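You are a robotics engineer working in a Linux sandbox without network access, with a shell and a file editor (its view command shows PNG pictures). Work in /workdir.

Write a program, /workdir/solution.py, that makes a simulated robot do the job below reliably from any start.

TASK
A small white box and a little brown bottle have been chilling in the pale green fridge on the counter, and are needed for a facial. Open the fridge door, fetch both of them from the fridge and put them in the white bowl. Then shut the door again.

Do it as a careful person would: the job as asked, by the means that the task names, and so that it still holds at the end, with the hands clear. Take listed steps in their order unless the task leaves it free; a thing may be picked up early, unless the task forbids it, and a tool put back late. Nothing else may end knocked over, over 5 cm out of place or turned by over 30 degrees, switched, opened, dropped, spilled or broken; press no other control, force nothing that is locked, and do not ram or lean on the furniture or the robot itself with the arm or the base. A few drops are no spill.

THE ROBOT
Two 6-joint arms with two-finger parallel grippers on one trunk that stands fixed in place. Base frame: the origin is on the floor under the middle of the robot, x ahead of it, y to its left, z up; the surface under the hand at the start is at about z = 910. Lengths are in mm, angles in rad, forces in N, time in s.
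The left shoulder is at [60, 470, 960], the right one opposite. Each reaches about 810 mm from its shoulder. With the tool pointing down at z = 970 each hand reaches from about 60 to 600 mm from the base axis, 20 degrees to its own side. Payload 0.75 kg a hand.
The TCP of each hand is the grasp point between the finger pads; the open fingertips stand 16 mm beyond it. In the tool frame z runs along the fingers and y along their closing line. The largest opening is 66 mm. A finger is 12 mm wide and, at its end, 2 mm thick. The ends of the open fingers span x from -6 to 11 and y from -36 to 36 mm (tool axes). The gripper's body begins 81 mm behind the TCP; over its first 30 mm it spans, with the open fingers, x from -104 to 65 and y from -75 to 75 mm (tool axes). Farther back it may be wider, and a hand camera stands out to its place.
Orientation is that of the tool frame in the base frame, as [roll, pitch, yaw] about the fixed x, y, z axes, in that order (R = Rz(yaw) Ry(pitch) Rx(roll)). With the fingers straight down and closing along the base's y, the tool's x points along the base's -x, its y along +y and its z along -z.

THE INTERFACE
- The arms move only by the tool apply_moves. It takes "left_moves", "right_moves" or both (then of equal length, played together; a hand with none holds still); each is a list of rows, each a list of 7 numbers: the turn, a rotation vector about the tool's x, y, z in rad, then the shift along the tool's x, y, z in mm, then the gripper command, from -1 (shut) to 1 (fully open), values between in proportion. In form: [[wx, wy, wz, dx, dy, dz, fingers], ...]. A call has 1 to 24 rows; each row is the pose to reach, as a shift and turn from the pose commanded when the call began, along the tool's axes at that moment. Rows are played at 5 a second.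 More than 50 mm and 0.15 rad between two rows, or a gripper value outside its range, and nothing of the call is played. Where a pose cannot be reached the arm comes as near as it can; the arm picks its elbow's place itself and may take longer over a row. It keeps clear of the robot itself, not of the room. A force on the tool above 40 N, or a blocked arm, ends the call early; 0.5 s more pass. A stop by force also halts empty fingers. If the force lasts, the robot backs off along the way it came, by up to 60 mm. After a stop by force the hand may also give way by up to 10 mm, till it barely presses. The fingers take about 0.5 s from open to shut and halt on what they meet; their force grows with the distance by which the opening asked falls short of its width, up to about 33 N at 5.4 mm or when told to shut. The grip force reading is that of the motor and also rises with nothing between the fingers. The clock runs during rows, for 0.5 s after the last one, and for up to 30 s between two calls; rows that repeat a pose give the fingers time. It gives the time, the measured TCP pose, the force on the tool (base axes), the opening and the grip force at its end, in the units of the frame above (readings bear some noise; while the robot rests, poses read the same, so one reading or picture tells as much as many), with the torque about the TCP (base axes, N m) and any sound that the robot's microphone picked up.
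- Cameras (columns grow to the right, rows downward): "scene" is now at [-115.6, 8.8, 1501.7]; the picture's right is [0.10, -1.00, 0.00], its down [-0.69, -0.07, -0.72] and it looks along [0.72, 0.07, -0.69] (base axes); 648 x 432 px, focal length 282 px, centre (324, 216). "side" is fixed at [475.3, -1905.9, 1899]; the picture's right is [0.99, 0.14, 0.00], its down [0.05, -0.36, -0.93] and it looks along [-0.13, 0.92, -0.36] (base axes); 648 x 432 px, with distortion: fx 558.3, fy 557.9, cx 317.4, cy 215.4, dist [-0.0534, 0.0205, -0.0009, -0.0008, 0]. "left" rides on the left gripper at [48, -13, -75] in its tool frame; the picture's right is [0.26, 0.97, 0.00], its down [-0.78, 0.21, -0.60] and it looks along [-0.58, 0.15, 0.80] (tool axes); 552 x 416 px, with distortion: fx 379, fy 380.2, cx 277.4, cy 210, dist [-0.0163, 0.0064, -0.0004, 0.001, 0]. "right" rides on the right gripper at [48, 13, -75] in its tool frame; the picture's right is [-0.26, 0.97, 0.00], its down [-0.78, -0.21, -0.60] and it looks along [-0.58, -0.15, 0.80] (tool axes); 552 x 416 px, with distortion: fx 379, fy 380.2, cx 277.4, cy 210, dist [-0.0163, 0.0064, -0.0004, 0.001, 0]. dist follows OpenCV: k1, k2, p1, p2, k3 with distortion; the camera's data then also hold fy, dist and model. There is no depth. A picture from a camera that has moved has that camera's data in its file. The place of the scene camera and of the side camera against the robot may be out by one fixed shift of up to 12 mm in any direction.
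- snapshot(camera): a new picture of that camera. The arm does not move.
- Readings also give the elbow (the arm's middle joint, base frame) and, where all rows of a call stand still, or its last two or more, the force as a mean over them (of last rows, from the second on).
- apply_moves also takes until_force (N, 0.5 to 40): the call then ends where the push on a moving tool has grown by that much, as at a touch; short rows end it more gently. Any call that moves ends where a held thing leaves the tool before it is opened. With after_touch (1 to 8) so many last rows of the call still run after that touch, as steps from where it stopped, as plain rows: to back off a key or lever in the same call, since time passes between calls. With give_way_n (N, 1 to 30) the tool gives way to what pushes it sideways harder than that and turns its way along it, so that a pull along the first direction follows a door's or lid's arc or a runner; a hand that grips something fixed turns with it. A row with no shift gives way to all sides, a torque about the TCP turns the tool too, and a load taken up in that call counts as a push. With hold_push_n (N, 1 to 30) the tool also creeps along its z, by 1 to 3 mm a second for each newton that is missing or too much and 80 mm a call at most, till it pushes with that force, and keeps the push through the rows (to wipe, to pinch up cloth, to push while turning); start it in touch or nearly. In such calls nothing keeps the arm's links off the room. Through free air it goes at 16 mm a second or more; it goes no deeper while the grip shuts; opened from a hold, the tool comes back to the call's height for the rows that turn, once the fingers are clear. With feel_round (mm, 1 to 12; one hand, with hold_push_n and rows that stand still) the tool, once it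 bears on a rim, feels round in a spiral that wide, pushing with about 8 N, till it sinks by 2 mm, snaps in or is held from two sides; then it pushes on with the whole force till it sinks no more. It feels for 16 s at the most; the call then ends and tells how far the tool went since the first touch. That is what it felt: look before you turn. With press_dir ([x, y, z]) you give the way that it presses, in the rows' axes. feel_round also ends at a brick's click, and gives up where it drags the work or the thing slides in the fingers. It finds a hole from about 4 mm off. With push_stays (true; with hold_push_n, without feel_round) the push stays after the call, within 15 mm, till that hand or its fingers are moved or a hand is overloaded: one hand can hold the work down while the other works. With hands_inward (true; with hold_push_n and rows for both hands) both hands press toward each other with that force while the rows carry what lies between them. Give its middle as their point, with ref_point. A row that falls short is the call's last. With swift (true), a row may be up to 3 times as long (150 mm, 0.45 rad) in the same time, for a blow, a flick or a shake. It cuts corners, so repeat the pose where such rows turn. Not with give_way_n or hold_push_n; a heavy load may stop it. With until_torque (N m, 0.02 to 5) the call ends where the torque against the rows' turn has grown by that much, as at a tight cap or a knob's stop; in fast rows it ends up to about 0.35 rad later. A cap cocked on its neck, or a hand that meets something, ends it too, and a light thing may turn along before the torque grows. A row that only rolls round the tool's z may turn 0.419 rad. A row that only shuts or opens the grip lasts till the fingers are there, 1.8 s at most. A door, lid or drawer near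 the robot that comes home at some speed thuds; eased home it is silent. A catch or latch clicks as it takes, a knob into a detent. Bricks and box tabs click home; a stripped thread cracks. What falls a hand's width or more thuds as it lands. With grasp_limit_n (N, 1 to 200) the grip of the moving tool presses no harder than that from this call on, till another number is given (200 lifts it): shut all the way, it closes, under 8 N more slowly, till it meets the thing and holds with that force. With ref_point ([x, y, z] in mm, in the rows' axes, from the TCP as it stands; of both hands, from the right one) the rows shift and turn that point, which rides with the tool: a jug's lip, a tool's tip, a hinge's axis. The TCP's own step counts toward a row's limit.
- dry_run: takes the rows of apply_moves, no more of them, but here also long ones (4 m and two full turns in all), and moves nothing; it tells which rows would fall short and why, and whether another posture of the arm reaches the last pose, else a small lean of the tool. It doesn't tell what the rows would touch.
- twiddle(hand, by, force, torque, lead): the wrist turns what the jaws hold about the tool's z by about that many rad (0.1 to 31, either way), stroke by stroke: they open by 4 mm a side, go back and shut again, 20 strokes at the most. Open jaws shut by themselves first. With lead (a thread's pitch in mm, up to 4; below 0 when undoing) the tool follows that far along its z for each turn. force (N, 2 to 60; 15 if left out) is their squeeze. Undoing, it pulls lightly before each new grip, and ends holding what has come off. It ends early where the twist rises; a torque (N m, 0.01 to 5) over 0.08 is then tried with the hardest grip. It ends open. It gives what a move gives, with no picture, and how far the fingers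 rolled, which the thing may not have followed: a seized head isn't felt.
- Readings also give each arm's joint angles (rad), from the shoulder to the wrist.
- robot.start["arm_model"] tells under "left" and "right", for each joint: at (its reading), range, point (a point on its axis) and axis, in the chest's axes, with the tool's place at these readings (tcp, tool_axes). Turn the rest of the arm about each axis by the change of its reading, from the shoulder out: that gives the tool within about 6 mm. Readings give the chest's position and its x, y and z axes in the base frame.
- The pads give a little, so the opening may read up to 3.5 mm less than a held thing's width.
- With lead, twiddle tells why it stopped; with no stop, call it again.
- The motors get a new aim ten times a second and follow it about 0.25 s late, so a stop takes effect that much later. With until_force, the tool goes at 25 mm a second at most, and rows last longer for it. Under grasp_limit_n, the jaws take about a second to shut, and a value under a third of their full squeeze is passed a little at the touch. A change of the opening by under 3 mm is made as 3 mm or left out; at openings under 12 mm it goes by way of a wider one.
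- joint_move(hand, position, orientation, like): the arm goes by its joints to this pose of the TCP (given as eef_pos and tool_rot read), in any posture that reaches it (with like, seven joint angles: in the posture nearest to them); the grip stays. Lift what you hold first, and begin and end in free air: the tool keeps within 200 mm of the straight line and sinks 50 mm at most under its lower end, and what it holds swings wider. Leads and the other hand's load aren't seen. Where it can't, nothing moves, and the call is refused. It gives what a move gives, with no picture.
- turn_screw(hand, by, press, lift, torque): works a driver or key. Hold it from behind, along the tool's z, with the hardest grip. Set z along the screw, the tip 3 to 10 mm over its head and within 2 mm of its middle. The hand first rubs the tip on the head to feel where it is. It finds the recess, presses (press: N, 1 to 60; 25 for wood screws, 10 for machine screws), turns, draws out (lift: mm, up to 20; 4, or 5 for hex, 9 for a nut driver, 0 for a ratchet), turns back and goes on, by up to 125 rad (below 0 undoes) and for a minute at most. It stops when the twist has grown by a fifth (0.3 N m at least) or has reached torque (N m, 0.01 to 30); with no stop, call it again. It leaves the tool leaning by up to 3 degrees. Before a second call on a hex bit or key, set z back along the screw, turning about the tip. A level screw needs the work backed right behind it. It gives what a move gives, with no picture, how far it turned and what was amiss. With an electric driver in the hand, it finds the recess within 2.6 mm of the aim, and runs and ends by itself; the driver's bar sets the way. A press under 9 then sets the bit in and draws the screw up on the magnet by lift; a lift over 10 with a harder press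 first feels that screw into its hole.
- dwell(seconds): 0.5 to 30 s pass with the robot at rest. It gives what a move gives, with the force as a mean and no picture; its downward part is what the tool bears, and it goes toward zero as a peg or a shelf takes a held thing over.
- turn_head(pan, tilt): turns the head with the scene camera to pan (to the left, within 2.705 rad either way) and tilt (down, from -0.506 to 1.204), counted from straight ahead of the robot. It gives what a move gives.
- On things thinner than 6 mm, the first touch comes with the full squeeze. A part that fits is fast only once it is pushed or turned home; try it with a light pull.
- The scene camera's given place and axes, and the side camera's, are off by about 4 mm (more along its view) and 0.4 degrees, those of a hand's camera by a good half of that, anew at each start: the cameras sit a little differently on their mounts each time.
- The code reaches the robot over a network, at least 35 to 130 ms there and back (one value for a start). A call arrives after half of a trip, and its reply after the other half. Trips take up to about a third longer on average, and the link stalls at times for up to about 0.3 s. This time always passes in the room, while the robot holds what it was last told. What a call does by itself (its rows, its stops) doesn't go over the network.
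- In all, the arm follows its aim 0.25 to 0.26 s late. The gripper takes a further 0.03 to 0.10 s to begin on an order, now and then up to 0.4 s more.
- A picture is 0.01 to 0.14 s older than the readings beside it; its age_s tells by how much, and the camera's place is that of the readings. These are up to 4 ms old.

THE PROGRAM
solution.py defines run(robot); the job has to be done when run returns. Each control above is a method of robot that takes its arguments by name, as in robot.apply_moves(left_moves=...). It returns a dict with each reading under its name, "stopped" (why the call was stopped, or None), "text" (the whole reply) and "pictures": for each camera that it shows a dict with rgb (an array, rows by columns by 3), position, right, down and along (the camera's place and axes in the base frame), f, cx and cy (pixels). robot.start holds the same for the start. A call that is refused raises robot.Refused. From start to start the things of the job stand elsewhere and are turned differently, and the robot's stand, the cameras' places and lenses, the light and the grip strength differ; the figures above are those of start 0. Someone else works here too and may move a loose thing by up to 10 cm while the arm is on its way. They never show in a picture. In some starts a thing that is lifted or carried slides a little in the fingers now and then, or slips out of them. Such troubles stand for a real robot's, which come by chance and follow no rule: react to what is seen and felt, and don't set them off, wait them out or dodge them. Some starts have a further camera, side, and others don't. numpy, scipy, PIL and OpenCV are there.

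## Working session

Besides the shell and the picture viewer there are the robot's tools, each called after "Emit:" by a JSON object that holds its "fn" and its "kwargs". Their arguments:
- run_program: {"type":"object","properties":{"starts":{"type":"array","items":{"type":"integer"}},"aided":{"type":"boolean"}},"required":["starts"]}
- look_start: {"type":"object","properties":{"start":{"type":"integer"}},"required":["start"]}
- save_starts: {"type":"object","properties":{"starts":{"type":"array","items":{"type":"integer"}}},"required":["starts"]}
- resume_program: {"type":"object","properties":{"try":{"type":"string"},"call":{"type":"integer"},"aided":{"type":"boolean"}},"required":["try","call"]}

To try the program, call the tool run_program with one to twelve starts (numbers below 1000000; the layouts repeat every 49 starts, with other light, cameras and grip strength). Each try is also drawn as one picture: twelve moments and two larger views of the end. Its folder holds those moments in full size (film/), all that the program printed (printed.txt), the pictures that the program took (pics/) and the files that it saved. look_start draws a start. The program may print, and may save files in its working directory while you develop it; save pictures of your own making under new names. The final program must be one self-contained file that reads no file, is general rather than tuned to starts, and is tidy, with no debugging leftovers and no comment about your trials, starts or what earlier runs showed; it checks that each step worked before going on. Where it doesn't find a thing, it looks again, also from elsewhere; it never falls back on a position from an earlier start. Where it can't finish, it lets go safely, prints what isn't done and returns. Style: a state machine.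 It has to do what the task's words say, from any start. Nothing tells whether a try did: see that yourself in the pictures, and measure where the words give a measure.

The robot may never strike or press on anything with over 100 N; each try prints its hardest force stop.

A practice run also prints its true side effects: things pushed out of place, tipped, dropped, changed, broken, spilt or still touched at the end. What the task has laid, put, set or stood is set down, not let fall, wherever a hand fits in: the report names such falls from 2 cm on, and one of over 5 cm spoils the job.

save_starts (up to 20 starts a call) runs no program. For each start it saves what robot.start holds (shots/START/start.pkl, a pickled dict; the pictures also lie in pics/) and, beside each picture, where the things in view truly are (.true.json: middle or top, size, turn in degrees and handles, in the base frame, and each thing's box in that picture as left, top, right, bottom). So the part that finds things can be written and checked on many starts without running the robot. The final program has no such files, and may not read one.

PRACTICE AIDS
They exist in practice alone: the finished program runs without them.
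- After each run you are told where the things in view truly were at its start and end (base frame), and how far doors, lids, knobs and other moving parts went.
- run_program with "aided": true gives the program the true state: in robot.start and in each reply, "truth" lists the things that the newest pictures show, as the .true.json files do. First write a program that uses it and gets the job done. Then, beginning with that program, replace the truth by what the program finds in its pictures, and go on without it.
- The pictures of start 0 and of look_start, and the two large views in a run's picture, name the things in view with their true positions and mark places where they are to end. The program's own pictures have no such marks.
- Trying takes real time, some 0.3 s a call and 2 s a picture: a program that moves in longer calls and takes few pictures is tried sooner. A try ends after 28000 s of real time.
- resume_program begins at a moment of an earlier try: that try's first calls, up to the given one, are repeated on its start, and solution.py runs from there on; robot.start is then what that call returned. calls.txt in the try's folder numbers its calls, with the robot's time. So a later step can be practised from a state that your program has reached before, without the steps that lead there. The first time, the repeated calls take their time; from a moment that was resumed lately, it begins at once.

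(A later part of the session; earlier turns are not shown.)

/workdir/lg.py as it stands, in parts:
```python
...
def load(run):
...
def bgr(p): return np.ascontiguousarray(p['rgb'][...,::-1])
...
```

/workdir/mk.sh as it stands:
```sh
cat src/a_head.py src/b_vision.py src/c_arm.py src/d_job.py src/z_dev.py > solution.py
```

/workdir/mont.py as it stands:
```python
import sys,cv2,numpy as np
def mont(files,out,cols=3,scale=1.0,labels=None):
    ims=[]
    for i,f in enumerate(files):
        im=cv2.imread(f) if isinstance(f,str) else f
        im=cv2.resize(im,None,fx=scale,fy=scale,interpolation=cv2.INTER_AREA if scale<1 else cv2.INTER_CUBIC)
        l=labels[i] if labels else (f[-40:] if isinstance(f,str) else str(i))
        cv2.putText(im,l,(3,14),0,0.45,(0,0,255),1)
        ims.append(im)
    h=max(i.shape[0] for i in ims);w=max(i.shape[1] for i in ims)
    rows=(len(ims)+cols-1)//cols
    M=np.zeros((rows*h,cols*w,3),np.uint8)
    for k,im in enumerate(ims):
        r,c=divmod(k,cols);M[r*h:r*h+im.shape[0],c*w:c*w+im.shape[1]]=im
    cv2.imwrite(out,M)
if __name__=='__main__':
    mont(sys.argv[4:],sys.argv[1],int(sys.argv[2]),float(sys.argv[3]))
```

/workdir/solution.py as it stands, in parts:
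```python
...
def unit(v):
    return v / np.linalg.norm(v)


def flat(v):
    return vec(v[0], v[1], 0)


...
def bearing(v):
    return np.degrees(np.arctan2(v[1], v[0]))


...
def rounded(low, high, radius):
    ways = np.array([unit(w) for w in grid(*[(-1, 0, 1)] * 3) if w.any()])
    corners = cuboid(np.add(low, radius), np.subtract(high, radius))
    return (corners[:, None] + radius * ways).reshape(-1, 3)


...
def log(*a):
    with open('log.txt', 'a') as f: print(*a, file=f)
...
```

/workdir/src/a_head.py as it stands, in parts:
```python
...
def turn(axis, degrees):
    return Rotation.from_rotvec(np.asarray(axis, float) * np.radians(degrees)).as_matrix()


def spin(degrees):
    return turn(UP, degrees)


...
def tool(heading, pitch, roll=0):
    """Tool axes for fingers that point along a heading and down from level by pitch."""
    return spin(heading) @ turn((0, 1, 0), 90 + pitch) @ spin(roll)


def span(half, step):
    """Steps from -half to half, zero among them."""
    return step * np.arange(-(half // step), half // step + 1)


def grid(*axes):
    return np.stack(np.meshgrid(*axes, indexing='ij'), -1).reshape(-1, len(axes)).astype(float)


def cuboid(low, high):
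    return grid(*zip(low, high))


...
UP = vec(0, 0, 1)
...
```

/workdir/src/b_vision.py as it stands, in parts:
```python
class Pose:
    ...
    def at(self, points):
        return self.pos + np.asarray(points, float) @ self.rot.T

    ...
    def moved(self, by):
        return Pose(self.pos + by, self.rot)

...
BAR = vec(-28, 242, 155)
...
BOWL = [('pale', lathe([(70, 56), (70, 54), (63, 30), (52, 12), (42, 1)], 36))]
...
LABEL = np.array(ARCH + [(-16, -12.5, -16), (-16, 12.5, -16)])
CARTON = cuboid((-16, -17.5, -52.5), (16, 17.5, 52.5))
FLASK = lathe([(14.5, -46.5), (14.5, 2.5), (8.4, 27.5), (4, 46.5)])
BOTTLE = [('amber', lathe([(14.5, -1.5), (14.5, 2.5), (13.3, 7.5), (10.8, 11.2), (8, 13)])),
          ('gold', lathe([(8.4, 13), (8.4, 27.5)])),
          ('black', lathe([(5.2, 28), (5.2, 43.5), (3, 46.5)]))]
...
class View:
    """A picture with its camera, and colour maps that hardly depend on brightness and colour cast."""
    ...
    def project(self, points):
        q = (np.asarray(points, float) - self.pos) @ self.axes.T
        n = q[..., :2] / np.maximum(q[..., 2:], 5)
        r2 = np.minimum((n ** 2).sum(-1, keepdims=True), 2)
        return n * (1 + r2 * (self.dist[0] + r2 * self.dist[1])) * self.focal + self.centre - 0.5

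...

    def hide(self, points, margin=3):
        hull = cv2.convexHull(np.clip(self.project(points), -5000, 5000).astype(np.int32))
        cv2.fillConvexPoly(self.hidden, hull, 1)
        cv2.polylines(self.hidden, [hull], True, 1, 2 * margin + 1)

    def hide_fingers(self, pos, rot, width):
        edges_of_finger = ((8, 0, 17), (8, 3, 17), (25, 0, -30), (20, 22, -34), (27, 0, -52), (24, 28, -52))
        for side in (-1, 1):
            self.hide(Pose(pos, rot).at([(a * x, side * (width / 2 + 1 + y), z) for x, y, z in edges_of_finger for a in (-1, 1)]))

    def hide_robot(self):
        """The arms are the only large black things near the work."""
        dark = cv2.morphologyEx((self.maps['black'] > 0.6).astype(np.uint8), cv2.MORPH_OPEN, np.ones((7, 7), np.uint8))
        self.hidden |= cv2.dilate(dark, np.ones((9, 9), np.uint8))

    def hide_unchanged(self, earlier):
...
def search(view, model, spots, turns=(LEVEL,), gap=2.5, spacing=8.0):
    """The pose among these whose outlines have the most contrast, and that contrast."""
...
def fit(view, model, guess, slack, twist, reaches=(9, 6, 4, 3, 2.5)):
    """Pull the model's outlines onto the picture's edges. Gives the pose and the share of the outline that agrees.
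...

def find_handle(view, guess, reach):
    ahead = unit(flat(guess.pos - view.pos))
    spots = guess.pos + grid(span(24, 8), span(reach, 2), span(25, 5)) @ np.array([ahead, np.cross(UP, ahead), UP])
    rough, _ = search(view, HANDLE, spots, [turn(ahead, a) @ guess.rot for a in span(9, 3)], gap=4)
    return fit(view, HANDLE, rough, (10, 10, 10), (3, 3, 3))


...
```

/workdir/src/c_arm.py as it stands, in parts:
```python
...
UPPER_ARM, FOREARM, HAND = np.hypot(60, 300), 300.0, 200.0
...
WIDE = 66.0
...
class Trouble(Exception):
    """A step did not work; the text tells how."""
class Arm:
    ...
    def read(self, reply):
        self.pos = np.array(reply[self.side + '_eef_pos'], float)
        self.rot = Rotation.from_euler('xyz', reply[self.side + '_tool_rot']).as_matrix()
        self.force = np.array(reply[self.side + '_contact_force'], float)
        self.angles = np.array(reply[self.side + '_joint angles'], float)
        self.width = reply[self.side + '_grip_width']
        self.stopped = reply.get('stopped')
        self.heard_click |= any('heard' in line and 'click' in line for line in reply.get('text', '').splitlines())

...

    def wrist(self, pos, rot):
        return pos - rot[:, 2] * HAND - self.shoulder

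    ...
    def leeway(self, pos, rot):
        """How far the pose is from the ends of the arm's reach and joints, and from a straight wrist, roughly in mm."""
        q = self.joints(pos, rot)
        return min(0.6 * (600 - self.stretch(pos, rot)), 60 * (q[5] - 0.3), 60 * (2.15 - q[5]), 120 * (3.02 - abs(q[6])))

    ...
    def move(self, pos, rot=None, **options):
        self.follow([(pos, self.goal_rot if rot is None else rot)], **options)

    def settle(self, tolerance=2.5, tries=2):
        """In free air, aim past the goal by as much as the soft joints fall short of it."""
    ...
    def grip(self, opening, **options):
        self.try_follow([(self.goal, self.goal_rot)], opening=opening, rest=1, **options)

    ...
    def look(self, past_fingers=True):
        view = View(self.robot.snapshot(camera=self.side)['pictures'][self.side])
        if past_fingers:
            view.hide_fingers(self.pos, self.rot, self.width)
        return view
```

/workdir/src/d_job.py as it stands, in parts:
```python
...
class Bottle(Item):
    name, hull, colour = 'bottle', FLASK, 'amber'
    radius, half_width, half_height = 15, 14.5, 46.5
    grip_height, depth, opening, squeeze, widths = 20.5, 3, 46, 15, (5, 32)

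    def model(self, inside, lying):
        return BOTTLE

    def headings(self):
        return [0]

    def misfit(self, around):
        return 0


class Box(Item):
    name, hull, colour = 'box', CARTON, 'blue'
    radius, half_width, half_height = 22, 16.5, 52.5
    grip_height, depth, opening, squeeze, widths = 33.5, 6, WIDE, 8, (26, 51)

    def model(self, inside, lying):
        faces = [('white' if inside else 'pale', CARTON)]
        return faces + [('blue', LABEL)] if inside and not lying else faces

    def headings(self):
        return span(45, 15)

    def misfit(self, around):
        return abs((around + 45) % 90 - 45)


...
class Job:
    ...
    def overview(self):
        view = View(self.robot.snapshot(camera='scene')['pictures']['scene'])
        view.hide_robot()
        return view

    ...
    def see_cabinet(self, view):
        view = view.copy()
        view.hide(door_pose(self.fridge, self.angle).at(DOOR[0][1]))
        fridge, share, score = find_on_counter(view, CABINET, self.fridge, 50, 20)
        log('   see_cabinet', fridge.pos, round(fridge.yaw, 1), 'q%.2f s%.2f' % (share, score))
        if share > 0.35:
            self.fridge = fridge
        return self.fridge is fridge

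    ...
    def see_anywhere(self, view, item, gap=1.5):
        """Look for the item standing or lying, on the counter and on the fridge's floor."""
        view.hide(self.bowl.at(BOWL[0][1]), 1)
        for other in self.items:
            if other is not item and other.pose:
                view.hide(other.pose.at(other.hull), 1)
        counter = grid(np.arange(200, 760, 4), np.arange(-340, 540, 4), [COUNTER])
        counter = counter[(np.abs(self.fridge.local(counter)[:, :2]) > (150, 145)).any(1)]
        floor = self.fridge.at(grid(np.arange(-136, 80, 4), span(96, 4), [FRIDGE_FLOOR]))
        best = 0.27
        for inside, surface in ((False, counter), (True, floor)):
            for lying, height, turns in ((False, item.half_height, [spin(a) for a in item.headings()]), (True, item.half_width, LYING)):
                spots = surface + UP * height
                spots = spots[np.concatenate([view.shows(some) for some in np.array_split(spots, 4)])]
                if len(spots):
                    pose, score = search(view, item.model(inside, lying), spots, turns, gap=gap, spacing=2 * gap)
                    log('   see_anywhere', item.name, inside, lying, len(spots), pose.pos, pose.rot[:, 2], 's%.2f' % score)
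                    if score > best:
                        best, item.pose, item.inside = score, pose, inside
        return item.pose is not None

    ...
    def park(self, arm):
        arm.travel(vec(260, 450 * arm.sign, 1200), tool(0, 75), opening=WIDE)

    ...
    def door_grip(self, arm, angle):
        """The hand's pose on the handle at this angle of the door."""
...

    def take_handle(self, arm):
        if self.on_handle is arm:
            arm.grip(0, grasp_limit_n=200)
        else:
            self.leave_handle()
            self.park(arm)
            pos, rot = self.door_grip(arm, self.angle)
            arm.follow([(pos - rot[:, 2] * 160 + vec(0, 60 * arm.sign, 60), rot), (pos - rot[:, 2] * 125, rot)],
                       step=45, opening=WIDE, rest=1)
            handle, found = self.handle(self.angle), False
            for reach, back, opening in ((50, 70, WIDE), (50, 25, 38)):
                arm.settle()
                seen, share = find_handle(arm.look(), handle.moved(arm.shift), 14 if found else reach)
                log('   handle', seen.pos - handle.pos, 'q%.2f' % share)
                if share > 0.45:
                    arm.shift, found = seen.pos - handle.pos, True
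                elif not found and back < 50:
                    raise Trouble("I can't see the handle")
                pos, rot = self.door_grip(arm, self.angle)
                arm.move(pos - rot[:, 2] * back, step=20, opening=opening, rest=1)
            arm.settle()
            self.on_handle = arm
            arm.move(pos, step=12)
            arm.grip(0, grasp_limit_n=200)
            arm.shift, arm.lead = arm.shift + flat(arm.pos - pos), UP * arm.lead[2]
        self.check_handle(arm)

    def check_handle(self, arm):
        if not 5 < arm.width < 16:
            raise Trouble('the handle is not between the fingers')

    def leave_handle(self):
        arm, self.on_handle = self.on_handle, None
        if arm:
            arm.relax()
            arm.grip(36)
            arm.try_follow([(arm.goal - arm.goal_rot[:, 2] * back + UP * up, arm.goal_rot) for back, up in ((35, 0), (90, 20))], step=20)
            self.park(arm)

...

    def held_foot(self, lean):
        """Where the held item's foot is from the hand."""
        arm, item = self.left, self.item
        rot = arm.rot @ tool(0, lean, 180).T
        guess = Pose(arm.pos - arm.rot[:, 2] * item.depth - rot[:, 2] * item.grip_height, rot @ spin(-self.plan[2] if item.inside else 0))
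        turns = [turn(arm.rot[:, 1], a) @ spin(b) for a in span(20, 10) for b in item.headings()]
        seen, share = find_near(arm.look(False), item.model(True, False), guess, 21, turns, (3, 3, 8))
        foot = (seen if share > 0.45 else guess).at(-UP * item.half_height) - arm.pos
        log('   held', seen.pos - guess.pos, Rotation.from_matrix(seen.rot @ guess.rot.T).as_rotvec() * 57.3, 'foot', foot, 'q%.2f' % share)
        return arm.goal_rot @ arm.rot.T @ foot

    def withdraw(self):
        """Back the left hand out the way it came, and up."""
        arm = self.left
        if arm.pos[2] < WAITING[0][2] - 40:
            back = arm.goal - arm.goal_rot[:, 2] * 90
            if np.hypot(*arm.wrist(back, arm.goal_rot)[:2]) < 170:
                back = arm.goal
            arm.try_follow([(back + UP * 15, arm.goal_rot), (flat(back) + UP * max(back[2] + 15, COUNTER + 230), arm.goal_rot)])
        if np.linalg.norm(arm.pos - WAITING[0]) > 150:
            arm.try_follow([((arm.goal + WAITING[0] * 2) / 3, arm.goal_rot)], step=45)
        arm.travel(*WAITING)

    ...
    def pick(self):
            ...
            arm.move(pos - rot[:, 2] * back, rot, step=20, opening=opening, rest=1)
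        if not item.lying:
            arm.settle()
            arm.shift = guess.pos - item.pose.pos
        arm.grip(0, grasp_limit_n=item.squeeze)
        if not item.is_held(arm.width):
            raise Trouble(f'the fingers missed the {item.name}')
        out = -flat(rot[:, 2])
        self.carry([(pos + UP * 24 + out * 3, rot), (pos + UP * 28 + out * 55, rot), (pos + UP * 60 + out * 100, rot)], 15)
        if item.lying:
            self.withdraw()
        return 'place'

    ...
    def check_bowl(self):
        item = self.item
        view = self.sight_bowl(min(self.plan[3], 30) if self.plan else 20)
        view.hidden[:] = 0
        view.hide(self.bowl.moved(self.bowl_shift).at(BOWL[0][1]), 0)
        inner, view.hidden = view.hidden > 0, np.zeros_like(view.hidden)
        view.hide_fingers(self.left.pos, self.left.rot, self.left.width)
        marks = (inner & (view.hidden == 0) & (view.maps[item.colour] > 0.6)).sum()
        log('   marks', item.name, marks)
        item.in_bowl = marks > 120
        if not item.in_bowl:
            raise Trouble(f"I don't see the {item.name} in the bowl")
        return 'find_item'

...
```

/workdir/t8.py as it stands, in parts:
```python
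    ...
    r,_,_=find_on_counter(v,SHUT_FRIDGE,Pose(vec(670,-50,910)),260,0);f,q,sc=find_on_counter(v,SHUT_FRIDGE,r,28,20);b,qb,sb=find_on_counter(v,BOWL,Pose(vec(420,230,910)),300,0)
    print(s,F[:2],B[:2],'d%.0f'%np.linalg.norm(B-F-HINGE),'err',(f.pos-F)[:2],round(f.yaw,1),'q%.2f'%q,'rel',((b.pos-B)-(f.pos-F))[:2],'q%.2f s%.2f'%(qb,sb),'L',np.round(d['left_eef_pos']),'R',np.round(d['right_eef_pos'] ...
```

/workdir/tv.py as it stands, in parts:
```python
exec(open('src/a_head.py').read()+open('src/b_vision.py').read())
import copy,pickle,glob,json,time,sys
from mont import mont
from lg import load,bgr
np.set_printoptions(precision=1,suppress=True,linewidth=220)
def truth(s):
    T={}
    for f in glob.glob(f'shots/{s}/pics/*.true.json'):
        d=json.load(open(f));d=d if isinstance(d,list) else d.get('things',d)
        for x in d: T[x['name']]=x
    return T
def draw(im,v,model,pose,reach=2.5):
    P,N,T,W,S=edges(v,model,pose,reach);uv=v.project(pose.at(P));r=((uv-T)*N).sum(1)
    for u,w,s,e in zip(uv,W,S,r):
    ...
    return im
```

View /workdir/runs/015_start15/film.png

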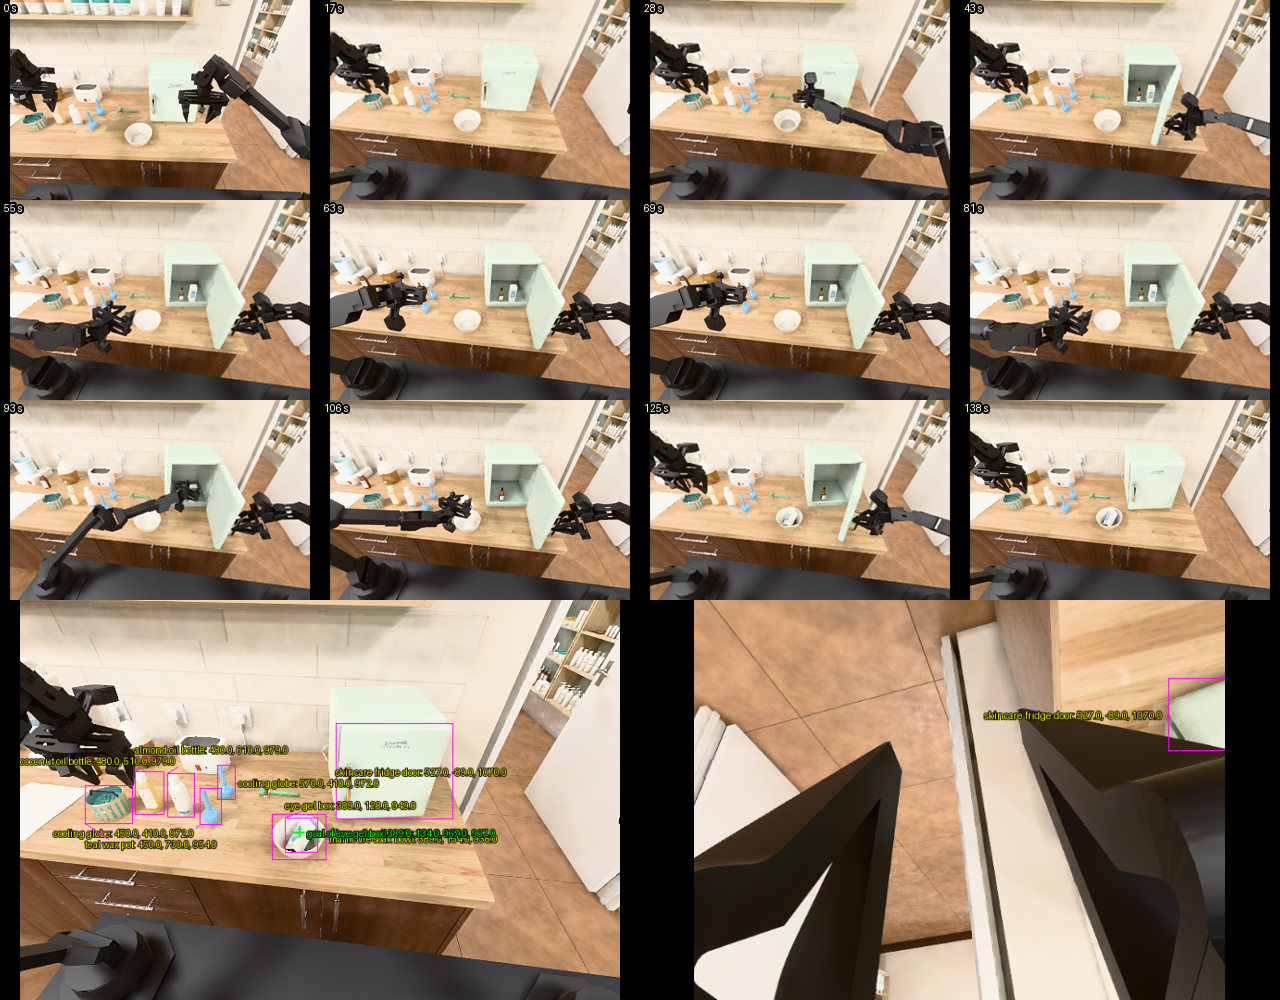

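```bash
cd /workdir && cat > t16.py <<'E'
from tv import *
ims=[];lab=[]
for s in (0,15,46,8):
    for t,c,r in load(f'runs/015_start{s}'):
        if 'held_foot' in t:
            ims.append(bgr(r['pictures'][c]));lab.append(f'{s} {r["TR"]["box"].get("tilt")} w{r["arms"]["left"][2]}')
            print(s,r['TR']['box'],r['arms']['left'][0])
    L=[(t,c,r) for t,c,r in load(f'runs/015_start{s}') if t.endswith('place.overview')]
    if L: 
        t,c,r=L[0];ims.append(bgr(r['pictures'][c])[:416,50:602]);lab.append(str(s))
mont(ims,'m.png',4,0.8,lab)
E
python3 t16.py
```

```text
0 {'name': 'eye gel box', 'centre': [271.0, 288.0, 1056.0], 'size': [36.0, 32.0, 105.0], 'yaw': 107.0, 'tilt': 2, 'foot_top_z': [1003.0, 1109.0]} [ 268.8  274.1 1102.9]
15 {'name': 'eye gel box', 'centre': [303.0, 226.0, 1056.0], 'size': [36.0, 32.0, 105.0], 'yaw': 105.0, 'tilt': 29, 'foot_top_z': [999.0, 1114.0]} [ 289.   233.1 1092.9]
8 {'name': 'eye gel box', 'centre': [405.0, 374.0, 1059.0], 'size': [36.0, 32.0, 105.0], 'yaw': 101.0, 'tilt': 1, 'foot_top_z': [1006.0, 1112.0]} [ 419.3  392.9 1081.4]
```

View /workdir/m.png

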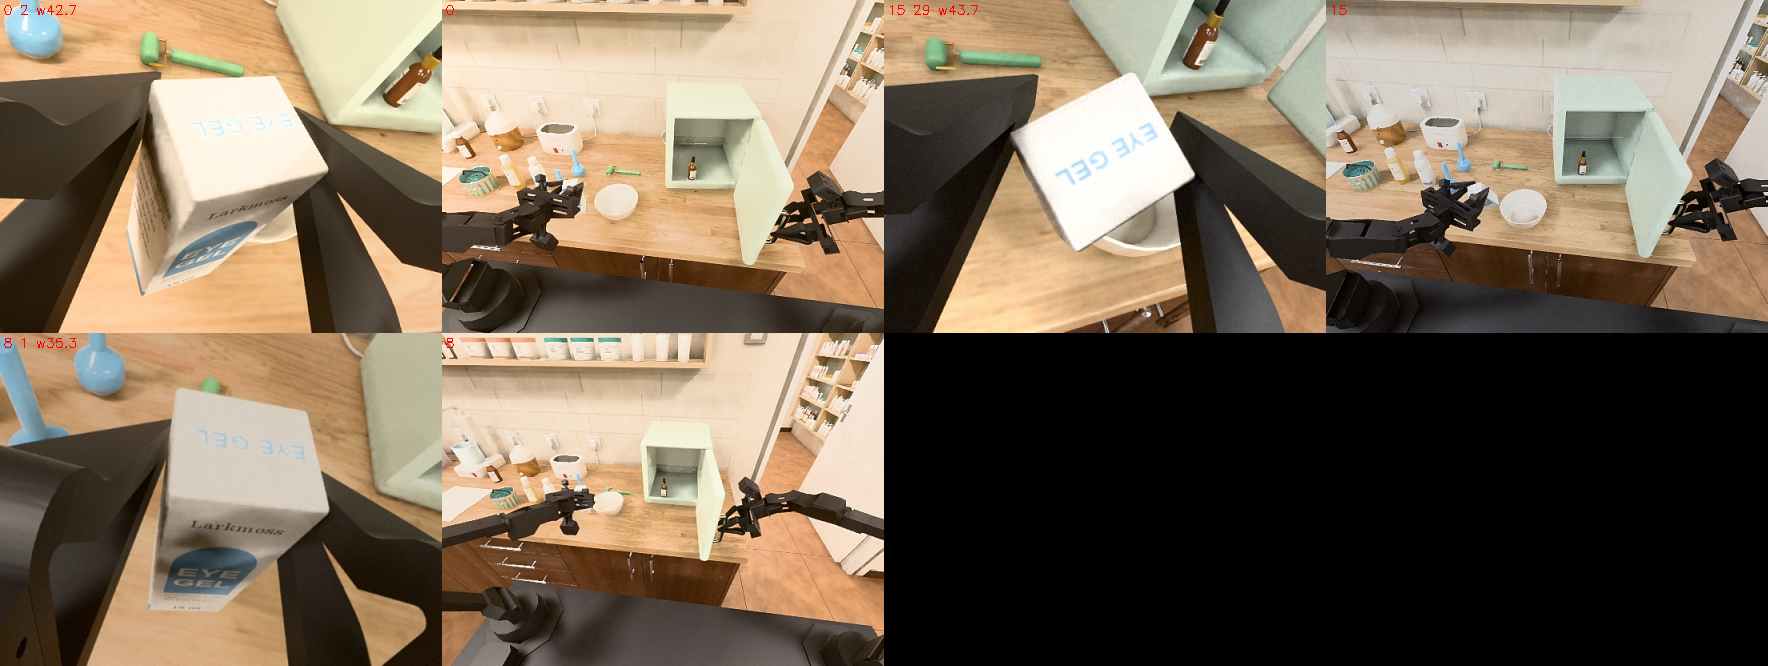

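```bash
cd /workdir && cp -r src src_015 && cat > t17.py <<'E'
from tv import *
TOP = cuboid((-16, -17.5, 52), (16, 17.5, 52.5))
def held(view,pos,rot,lean,model,grip_height,depth,yaws):
    upright = rot @ tool(0, lean, 180).T
    model=[(n,p-UP*grip_height) for n,p in model]
    spots=Pose(pos,rot).at(grid(span(14,2),span(3,3),span(12,2)-depth))
    turns=[turn(rot[:,1],a)@upright@spin(b) for a in span(40,5) for b in yaws]
    rough,s=search(view,model,spots,turns,gap=8,spacing=16)
    seen,q=fit(view,model,rough,(4,4,4),(4,4,4),(12,8,5,4,3))
    return seen,q,s,model,upright
ims=[];lab=[]
for s,lean,around in ((0,15,-30),(15,12.5,-40),(8,20,-10)):
    for t,c,r in load(f'runs/015_start{s}'):
        if 'held_foot' in t:
            p,R,w,q=r['arms']['left']
            for model in ([('white',CARTON),('blue',LABEL)],[('white',TOP),('white',CARTON),('blue',LABEL)],[('white',TOP),('blue',LABEL)]):
                v=View(r['pictures'][c]);t0=time.time()
                seen,qq,sc,m,up=held(v,p,R,lean,model,33.5,6,span(20,5)-around*0.8)
                print(s,'q%.2f s%.2f'%(qq,sc),'rel',R.T@(seen.pos-p),Rotation.from_matrix(up.T@seen.rot).as_euler('zyx',degrees=True),'foot',seen.at(-UP*86)-p,'%.1fs'%(time.time()-t0))
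                ims.append(draw(bgr(r['pictures'][c]),v,m,seen));lab.append(str(s))
mont(ims,'m.png',3,0.7,lab)
E
python3 t17.py
```

```text
0 q0.20 s0.38 rel [-12.8  -3.1 -13.8] [ 30.5 -33.9  -2.2] foot [ 29.9  -6.4 -80.4] 0.9s
0 q0.59 s0.41 rel [  0.1  -2.9 -10.3] [26.8 -6.4  1.9] foot [  0.4   6.4 -82.7] 1.2s
0 q0.64 s0.54 rel [  0.7  -3.5 -11.2] [26.4 -6.7  1.3] foot [  0.1   6.1 -81.8] 0.6s
15 q0.72 s0.32 rel [-6.6 -1.6 -1.7] [ 38.4 -32.   -4.7] foot [ 36.9 -19.6 -79.3] 0.8s
15 q0.80 s0.42 rel [-6.7 -1.5 -1.8] [ 38.3 -31.7  -4.9] foot [ 36.3 -19.7 -79.6] 1.2s
15 q0.72 s0.32 rel [-6.6 -1.6 -1.7] [ 38.4 -32.   -4.7] foot [ 36.9 -19.6 -79.3] 0.6s
8 q0.79 s0.42 rel [ 0.8  0.9 -5.5] [ 7.1 -1.6  0.3] foot [ -7.8  -0.5 -83. ] 0.8s
8 q0.71 s0.42 rel [ 0.8  0.8 -5.5] [ 7.  -1.4  0.1] foot [ -7.9  -0.6 -83. ] 1.2s
8 q0.78 s0.53 rel [ 0.8  0.7 -5.3] [ 6.9 -0.8 -0.2] foot [ -8.6  -1.1 -83. ] 0.6s
```

View /workdir/m.png

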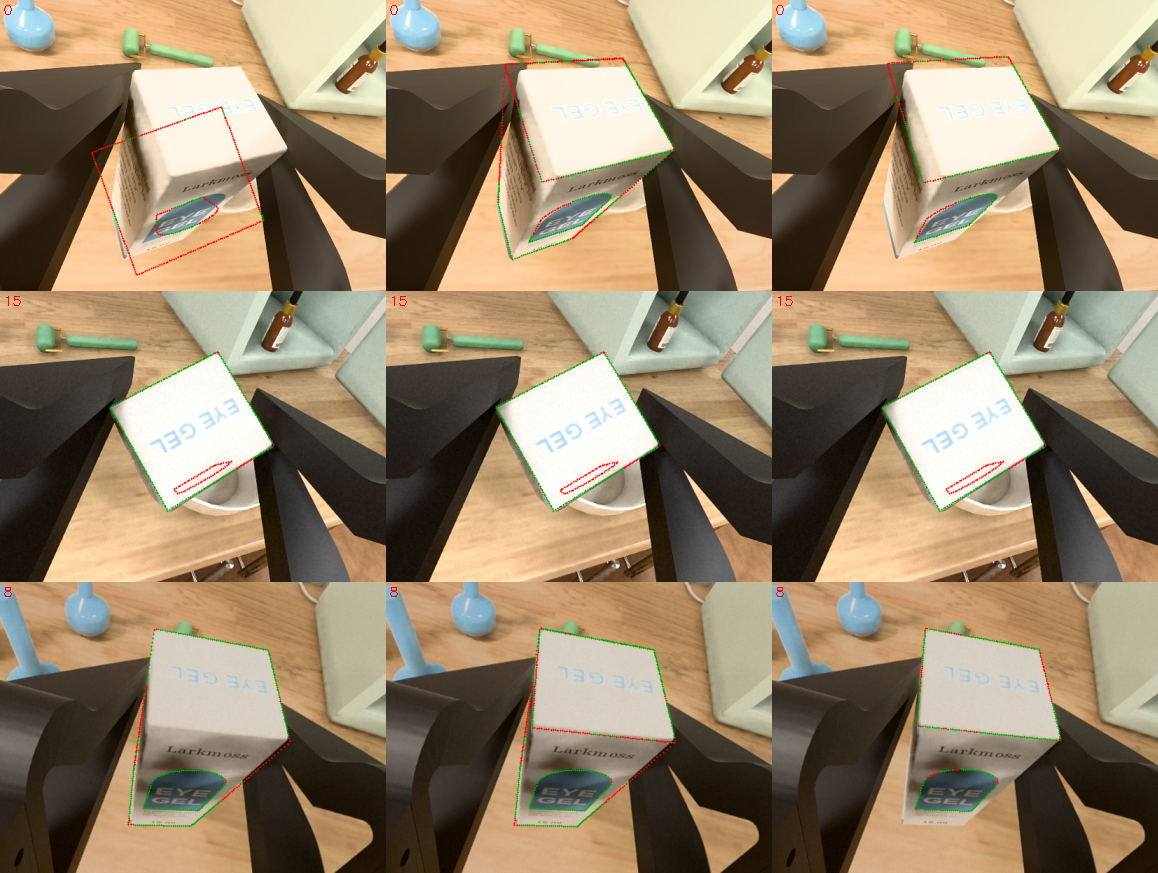

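```bash
cd /workdir && python3 - <<'E'
import re
def sub(f,a,b):
    s=open(f).read(); assert s.count(a)==1,(f,a,s.count(a)); open(f,'w').write(s.replace(a,b))
B='src/b_vision.py';C='src/c_arm.py';D='src/d_job.py'
sub(B,'''    def hide(self, points, margin=3):
        hull = cv2.convexHull(np.clip(self.project(points), -5000, 5000).astype(np.int32))
        cv2.fillConvexPoly(self.hidden, hull, 1)
        cv2.polylines(self.hidden, [hull], True, 1, 2 * margin + 1)
''','''    def silhouette(self, points, margin=0):
        mask = np.zeros_like(self.hidden)
        hull = cv2.convexHull(np.clip(self.project(points), -5000, 5000).astype(np.int32))
        cv2.fillConvexPoly(mask, hull, 1)
        return cv2.polylines(mask, [hull], True, 1, 2 * margin + 1)

    def hide(self, points, margin=3):
        self.hidden |= self.silhouette(points, margin)
''')
sub(B,'''    def hide_robot(self):
        """The arms are the only large black things near the work."""
        dark = cv2.morphologyEx((self.maps['black'] > 0.6).astype(np.uint8), cv2.MORPH_OPEN, np.ones((7, 7), np.uint8))
        self.hidden |= cv2.dilate(dark, np.ones((9, 9), np.uint8))
''','''    def hide_black(self, points):
        """Hide what is large and black within the outline of these points."""
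        dark = (self.maps['black'] > 0.6) * self.silhouette(points)
        self.hidden |= cv2.dilate(cv2.morphologyEx(dark, cv2.MORPH_OPEN, np.ones((5, 5), np.uint8)), np.ones((9, 9), np.uint8))
''')
sub(B,'''CARTON = cuboid((-16, -17.5, -52.5), (16, 17.5, 52.5))
''','''CARTON = cuboid((-16, -17.5, -52.5), (16, 17.5, 52.5))
LID = cuboid((-16, -17.5, 52), (16, 17.5, 52.5))
''')
sub(B,'''def find_handle(view, guess, reach):
    ahead = unit(flat(guess.pos - view.pos))
    spots = guess.pos + grid(span(24, 8), span(reach, 2), span(25, 5)) @ np.array([ahead, np.cross(UP, ahead), UP])
''','''def find_handle(view, guess, depth, reach):
    ahead = unit(flat(guess.pos - view.pos))
    spots = guess.pos + grid(span(depth, 8), span(reach, 2), span(35, 5)) @ np.array([ahead, np.cross(UP, ahead), UP])
''')
sub(C,'''        self.angles = np.array''','''        self.elbow = np.array(reply[self.side + '_elbow'], float)
        self.angles = np.array''')
sub(C,'''    def wrist(self, pos, rot):''','''    def links(self):
        """Convex lumps that the arm stays within."""
        ends = ((self.shoulder, 100), (self.elbow, 80), (self.pos - self.rot[:, 2] * HAND, 70),
                (self.pos - self.rot[:, 2] * 90, 130), (self.pos, 60))
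        balls = [rounded(middle - radius, middle + radius, radius) for middle, radius in ends]
        return [np.r_[a, b] for a, b in zip(balls, balls[1:])]

    def wrist(self, pos, rot):''')
sub(D,'''        view.hide_robot()
''','''        for link in self.left.links() + self.right.links():
            view.hide_black(link)
''')
sub(D,'''        if share > 0.35:
            self.fridge = fridge
        return self.fridge is fridge''','''        if share > 0.3:
            self.fridge = fridge
        return self.fridge is fridge''')
s=open(D).read()
a=s.index('    def take_handle(self, arm):');b=s.index('    def check_handle')
s=s[:a]+'''    def sight_handle(self, arm):
        """Learn where the handle is in this arm's readings: how far off from a distance, then how far aside from close by."""
        handle = self.handle(self.angle)
        rot = self.door_grip(arm, self.angle)[1]
        ahead, level_view = unit(flat(rot[:, 2])), tool(bearing(rot[:, 2]), 36)
        for back in (230, 200, 170, 140):
            spot = handle.pos + arm.shift - ahead * back + UP * 10
            log('   far look', back, 'leeway %.0f' % arm.leeway(spot, level_view))
            if arm.leeway(spot, level_view) < 0 and back > 140:
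                continue
            arm.move(spot, level_view, step=45, opening=WIDE, rest=1)
            seen, share = find_handle(arm.look(), handle.moved(arm.shift), 32, 60)
            log('   handle far', seen.pos - handle.pos, 'q%.2f' % share)
            if share > 0.45:
                arm.shift = flat(seen.pos - handle.pos)
                break
        else:
            raise Trouble("I can't see the handle")
        for back, reach in ((100, 36), (60, 12)):
            pos, rot = self.door_grip(arm, self.angle)
            arm.move(pos - rot[:, 2] * back, rot, rest=1)
            arm.settle()
            view, guess = arm.look(), handle.moved(arm.shift)
            seen, share = find_handle(view, guess, 0, reach)
            if share > 0.4:
                sight = unit(flat(seen.pos - view.pos))
                arm.shift = arm.shift + flat(seen.pos - guess.pos) - sight * (sight @ (seen.pos - guess.pos))
            log('   handle near', seen.pos - handle.pos, 'q%.2f' % share, 'shift', arm.shift)

    def take_handle(self, arm):
        """Grip the handle, and fit the hand's arc to where the fingers have come to rest."""
        fresh = self.on_handle is not arm
        if fresh:
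            self.leave_handle()
            self.park(arm)
            self.sight_handle(arm)
            pos, rot = self.door_grip(arm, self.angle)
            arm.move(pos - rot[:, 2] * 25, step=20, opening=38, rest=1)
            arm.settle()
            self.on_handle = arm
            arm.move(pos, step=12)
        arm.grip(0, grasp_limit_n=200)
        self.check_handle(arm)
        axes = self.handle(self.angle).rot
        miss = flat(arm.pos - self.door_grip(arm, self.angle)[0]) @ axes
        if not fresh:
            self.angle -= np.degrees(miss[0] / BAR[1])
        arm.shift, arm.lead = arm.shift + axes @ (miss * (fresh, 1, 0)), UP * arm.lead[2]
        log('   anchor', miss, 'shift', arm.shift, 'angle %.1f' % self.angle)

'''+s[b:]
a=s.index('    def held_foot(self, lean):');b=s.index('    def withdraw')
s=s[:a]+'''    def held_foot(self, lean):
        """Where the held item's foot is from the hand; it may have slid or swung in the fingers."""
        arm, item = self.left, self.item
        view, upright = arm.look(False), arm.rot @ tool(0, lean, 180).T
        model = [(name, part - UP * item.grip_height) for name, part in item.in_hand]
        spots = Pose(arm.pos, arm.rot).at(grid(span(14, 2), span(3, 3), span(12, 2) - item.depth))
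        turns = [turn(arm.rot[:, 1], a) @ upright @ spin(b) for a in span(40, 5) for b in item.headings(6)]
        seen, share = fit(view, model, search(view, model, spots, turns, gap=8, spacing=16)[0], (4, 4, 4), (4, 4, 4), (12, 8, 5, 4, 3))
        log('   held', arm.rot.T @ (seen.pos - arm.pos), Rotation.from_matrix(upright.T @ seen.rot).as_euler('zyx', degrees=True), 'q%.2f' % share)
        if share < 0.45:
            seen = Pose(arm.pos - arm.rot[:, 2] * item.depth, upright)
        return arm.goal_rot @ arm.rot.T @ (seen.at(-UP * (item.grip_height + item.half_height)) - arm.pos)

'''+s[b:]
open(D,'w').write(s)
sub(D,'''    name, hull, colour = 'bottle', FLASK, 'amber'
''','''    name, hull, colour, in_hand = 'bottle', FLASK, 'amber', BOTTLE
''')
sub(D,'''    name, hull, colour = 'box', CARTON, 'blue'
''','''    name, hull, colour, in_hand = 'box', CARTON, 'blue', [('white', LID), ('white', CARTON), ('blue', LABEL)]
''')
sub(D,'''    def headings(self):
        return [0]''','''    def headings(self, step):
        return [0]''')
sub(D,'''    def headings(self):
        return span(45, 15)''','''    def headings(self, step):
        return span(48, step)''')
sub(D,"[spin(a) for a in item.headings()]","[spin(a) for a in item.headings(15)]")
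sub(D,"[(pos + UP * 24 + out * 3, rot), (pos + UP * 28 + out * 55, rot), (pos + UP * 60 + out * 100, rot)]",
      "[(pos + UP * up + out * back, rot) for up, back in ((30, 3), (42, 25), (70, 100))]")
sub(D,'''        view.hidden[:] = 0
        view.hide(self.bowl.moved(self.bowl_shift).at(BOWL[0][1]), 0)
        inner, view.hidden = view.hidden > 0, np.zeros_like(view.hidden)
        view.hide_fingers(self.left.pos, self.left.rot, self.left.width)
        marks = (inner & (view.hidden == 0) & (view.maps[item.colour] > 0.6)).sum()
''','''        inner = view.silhouette(self.bowl.moved(self.bowl_shift).at(BOWL[0][1])) > view.hidden
        marks = (inner & (view.maps[item.colour] > 0.6)).sum()
''')
E
sh mk.sh && python3 -c "import ast;ast.parse(open('solution.py').read())" && cat t8.py | head -30; cat summ.py
```

```text
from tv import *
for s in range(49):
    d=pickle.load(open(f'shots/{s}/start.pkl','rb'));T=truth(s);v=View(d['pictures']['scene']);v.hide_robot();t0=time.time()
    F=vec(*T['skincare fridge door']['pivot'][:2],910)-HINGE;B=vec(*T['manicure soak bowl']['centre'][:2],910)
    r,_,_=find_on_counter(v,SHUT_FRIDGE,Pose(vec(670,-50,910)),260,0);f,q,sc=find_on_counter(v,SHUT_FRIDGE,r,28,20);b,qb,sb=find_on_counter(v,BOWL,Pose(vec(420,230,910)),300,0)
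    print(s,F[:2],B[:2],'d%.0f'%np.linalg.norm(B-F-HINGE),'err',(f.pos-F)[:2],round(f.yaw,1),'q%.2f'%q,'rel',((b.pos-B)-(f.pos-F))[:2],'q%.2f s%.2f'%(qb,sb),'L',np.round(d['left_eef_pos']),'R',np.round(d['right_eef_pos']))
import json,pickle,glob,numpy as np
for s in range(49):
    try: d=pickle.load(open(f'shots/{s}/start.pkl','rb'))
    except: continue
    t={x['name']:x for x in json.load(open(f'shots/{s}/pics/000_scene.true.json'))['things']}
    f=t.get('skincare fridge',{});dr=t.get('skincare fridge door',{});b=t.get('manicure soak bowl',{})
    print(s,'fr',f.get('centre'),f.get('yaw'),f.get('size'),'piv',dr.get('pivot'),'h',dr.get('handles'),dr.get('axis')[2],'bowl',b.get('centre'),b.get('size'),'chest',d['chest position'][2],'cam',d['pictures']['scene']['position'],d['pictures']['scene']['f'])
```

Emit:
{"fn": "run_program", "kwargs": {"starts": [0,15,46,8], "aided": true}}

```text
start 0: the program ran to its end; ended at 130 s after 111 calls; force stops 0; side effects: none; picture: runs/017_start0/film.png
truly, at the start (base frame, mm): skincare fridge door middle [463.0, -49.0, 1070.0], turned to 0.0 degrees (shut 0.0, open 115.0); manicure soak bowl middle [364.0, 211.0, 938.0], turned 3.0 degrees; coconut oil bottle middle [430.0, 510.0, 979.0], turned -90.0 degrees; cooling globe middle [400.0, 410.0, 972.0], turned 90.0 degrees; almond oil bottle middle [430.0, 610.0, 979.0], turned -90.0 degrees; cooling globe middle [520.0, 410.0, 972.0], turned 90.0 degrees; teal wax pot middle [400.0, 730.0, 954.0], turned 90.0 degrees; skincare fridge power switch middle [530.0, -189.0, 960.0], turned to -10.0 degrees (shut -10.0, open 10.0); jade roller stone middle [550.0, 295.0, 921.0], turned to 1.6 degrees (shut 0.0, open 360.0); massage oil warmer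 power switch middle [626.0, 555.0, 945.0], turned to -10.0 degrees (shut -10.0, open 10.0); skincare fridge middle [620.0, -50.0, 1065.0], turned -90.0 degrees; jade roller middle [550.0, 233.0, 918.0], turned 180.0 degrees; massage oil warmer middle [680.0, 550.0, 965.0], turned -90.0 degrees
truly, at the end (base frame, mm): skincare fridge door middle [461.0, -53.0, 1070.0], turned to 0.0 degrees (shut 0.0, open 115.0); lavender oil bottle middle [388.0, 208.0, 960.0], turned 95.0 degrees; manicure soak bowl middle [364.0, 211.0, 938.0], turned 3.0 degrees; eye gel box middle [352.0, 211.0, 966.0], turned 87.0 degrees; coconut oil bottle middle [430.0, 510.0, 979.0], turned -90.0 degrees; cooling globe middle [400.0, 410.0, 972.0], turned 90.0 degrees; almond oil bottle middle [430.0, 610.0, 979.0], turned -90.0 degrees; cooling globe middle [520.0, 410.0, 972.0], turned 90.0 degrees; teal wax pot middle [400.0, 730.0, 954.0], turned 90.0 degrees; jade roller stone middle [550.0, 295.0, 921.0], turned to 1.6 degrees (shut 0.0, open 360.0); skincare fridge power switch middle [532.0, -191.0, 960.0], turned to -10.0 degrees (shut -10.0, open 10.0)
truly, parts that move: skincare fridge door turns from 0 (shut) to 115 (open) degrees: 0 at the start, 0 to 95.2 on the way, 0 at the end; skincare fridge power switch turns from -10 (shut) to 10 (open) degrees: -10 at the start, -10 to -10 on the way, -10 at the end; jade roller stone turns from 0 (shut) to 360 (open) degrees: 1.6 at the start, 1.6 to 1.6 on the way, 1.6 at the end; massage oil warmer power switch turns from -10 (shut) to 10 (open) degrees: -10 at the start, -10 to -10 on the way, -10 at the end
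Both are in the bowl and the door is shut.

start 15: the program ran to its end; ended at 146 s after 124 calls; force stops 0; side effects: none; picture: runs/017_start15/film.png
truly, at the start (base frame, mm): skincare fridge door middle [513.0, -49.0, 1070.0], turned to 0.0 degrees (shut 0.0, open 115.0); manicure soak bowl middle [378.0, 132.0, 938.0], turned 133.0 degrees; coconut oil bottle middle [480.0, 510.0, 979.0], turned -90.0 degrees; cooling globe middle [450.0, 410.0, 972.0], turned 90.0 degrees; almond oil bottle middle [480.0, 610.0, 979.0], turned -90.0 degrees; cooling globe middle [570.0, 410.0, 972.0], turned 90.0 degrees; teal wax pot middle [450.0, 730.0, 954.0], turned 90.0 degrees; skincare fridge power switch middle [580.0, -189.0, 960.0], turned to -10.0 degrees (shut -10.0, open 10.0); jade roller stone middle [600.0, 295.0, 921.0], turned to 1.6 degrees (shut 0.0, open 360.0); skincare fridge middle [670.0, -50.0, 1065.0], turned -90.0 degrees; massage oil warmer power switch middle [676.0, 555.0, 945.0], turned to -10.0 degrees (shut -10.0, open 10.0)
truly, at the end (base frame, mm): skincare fridge door middle [512.0, -60.0, 1070.0], turned to 0.0 degrees (shut 0.0, open 115.0); lavender oil bottle middle [387.0, 129.0, 961.0], turned 84.0 degrees; manicure soak bowl middle [369.0, 141.0, 938.0], turned 127.0 degrees; eye gel box middle [352.0, 143.0, 966.0], turned 96.0 degrees; cooling globe middle [450.0, 410.0, 972.0], turned 90.0 degrees; coconut oil bottle middle [480.0, 510.0, 979.0], turned -90.0 degrees; almond oil bottle middle [480.0, 610.0, 979.0], turned -90.0 degrees; cooling globe middle [570.0, 410.0, 972.0], turned 90.0 degrees; teal wax pot middle [450.0, 730.0, 954.0], turned 90.0 degrees
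truly, parts that move: skincare fridge door turns from 0 (shut) to 115 (open) degrees: 0 at the start, 0 to 92.4 on the way, 0 at the end; skincare fridge power switch turns from -10 (shut) to 10 (open) degrees: -10 at the start, -10 to -10 on the way, -10 at the end; jade roller stone turns from 0 (shut) to 360 (open) degrees: 1.6 at the start, 1.6 to 1.6 on the way, 1.6 at the end; massage oil warmer power switch turns from -10 (shut) to 10 (open) degrees: -10 at the start, -10 to -10 on the way, -10 at the end
Both are in the bowl and the door is shut.

start 46: the program ran to its end; ended at 231 s after 221 calls; force stops 0; side effects: mini fridge was pushed out of place; jade roller was pushed out of place; picture: runs/017_start46/film.png
truly, at the start (base frame, mm): skincare fridge door middle [463.0, -49.0, 1070.0], turned to 0.0 degrees (shut 0.0, open 115.0); manicure soak bowl middle [429.0, 246.0, 938.0], turned -179.0 degrees; skincare fridge power switch middle [530.0, -189.0, 960.0], turned to -10.0 degrees (shut -10.0, open 10.0); skincare fridge middle [620.0, -50.0, 1065.0], turned -90.0 degrees; jade roller middle [550.0, 233.0, 918.0], turned 180.0 degrees; cooling globe middle [400.0, 410.0, 972.0], turned 90.0 degrees; jade roller stone middle [550.0, 295.0, 921.0], turned to 1.6 degrees (shut 0.0, open 360.0)
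truly, at the end (base frame, mm): skincare fridge door middle [512.0, 15.0, 1070.0], turned to 0.0 degrees (shut 0.0, open 115.0); manicure soak bowl middle [429.0, 246.0, 938.0], turned -179.0 degrees; coconut oil bottle middle [430.0, 510.0, 979.0], turned -90.0 degrees; cooling globe middle [400.0, 410.0, 972.0], turned 90.0 degrees; almond oil bottle middle [430.0, 610.0, 979.0], turned -90.0 degrees; cooling globe middle [520.0, 410.0, 972.0], turned 90.0 degrees; teal wax pot middle [400.0, 730.0, 954.0], turned 90.0 degrees
truly, parts that move: skincare fridge door turns from 0 (shut) to 115 (open) degrees: 0 at the start, 0 to 49.8 on the way, 0 at the end; skincare fridge power switch turns from -10 (shut) to 10 (open) degrees: -10 at the start, -10 to -10 on the way, -10 at the end; jade roller stone turns from 0 (shut) to 360 (open) degrees: 1.6 at the start, 1.6 to 17.8 on the way, 16.2 at the end
open_door: the right arm was stopped: stopped in row 4 (right hand): the held thing left the tool; the commanded pose is now the measured one
open_door: the right arm was stopped: stopped in row 3 (right hand): the held thing left the tool; the commanded pose is now the measured one
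find_item: I can't see into the fridge
find_item: I can't see into the fridge
find_item: I can't see into the fridge
find_item: I can't see into the fridge
find_item: I can't see into the fridge
find_item: I can't see into the fridge
find_item: I can't see into the fridge
find_item: I can't see into the fridge
find_item: I can't see into the fridge
find_item: I can't see into the fridge
find_item: I can't see into the fridge
shut_door: the door is still ajar
open_door: the right arm was stopped: stopped in row 8 (right hand): the held thing left the tool; the commanded pose is now the measured one
find_item: I can't see into the fridge
shut_door: I can't see the door
regain_door: I can't see the door
regain_door: I can't see the door
regain_door: I can't see the door
regain_door: I can't see the door
Not done: the bottle is not in the bowl; the box is not in the bowl; the door may not be shut

start 8: the program ran to its end; ended at 181 s after 150 calls; force stops 0; side effects: none; picture: runs/017_start8/film.png
truly, at the start (base frame, mm): skincare fridge door middle [563.0, 51.0, 1070.0], turned to 0.0 degrees (shut 0.0, open 115.0); manicure soak bowl middle [520.0, 339.0, 938.0], turned 76.0 degrees; cooling globe middle [500.0, 510.0, 972.0], turned 90.0 degrees
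truly, at the end (base frame, mm): skincare fridge door middle [561.0, 53.0, 1070.0], turned to 0.0 degrees (shut 0.0, open 115.0); lavender oil bottle middle [545.0, 341.0, 960.0], turned 137.0 degrees; manicure soak bowl middle [520.0, 339.0, 938.0], turned 76.0 degrees; eye gel box middle [497.0, 335.0, 966.0], turned 100.0 degrees; cooling globe middle [500.0, 510.0, 972.0], turned 90.0 degrees; coconut oil bottle middle [530.0, 610.0, 979.0], turned -90.0 degrees; almond oil bottle middle [530.0, 710.0, 979.0], turned -90.0 degrees; cooling globe middle [620.0, 510.0, 972.0], turned 90.0 degrees
truly, parts that move: skincare fridge door turns from 0 (shut) to 115 (open) degrees: 0 at the start, 0 to 93.4 on the way, 0 at the end; jade roller stone turns from 0 (shut) to 360 (open) degrees: 1.6 at the start, 1.6 to 1.6 on the way, 1.6 at the end; skincare fridge power switch turns from -10 (shut) to 10 (open) degrees: -10 at the start, -10 to -10 on the way, -10 at the end; massage oil warmer power switch turns from -10 (shut) to 10 (open) degrees: -10 at the start, -10 to -10 on the way, -10 at the end
Both are in the bowl and the door is shut.
```

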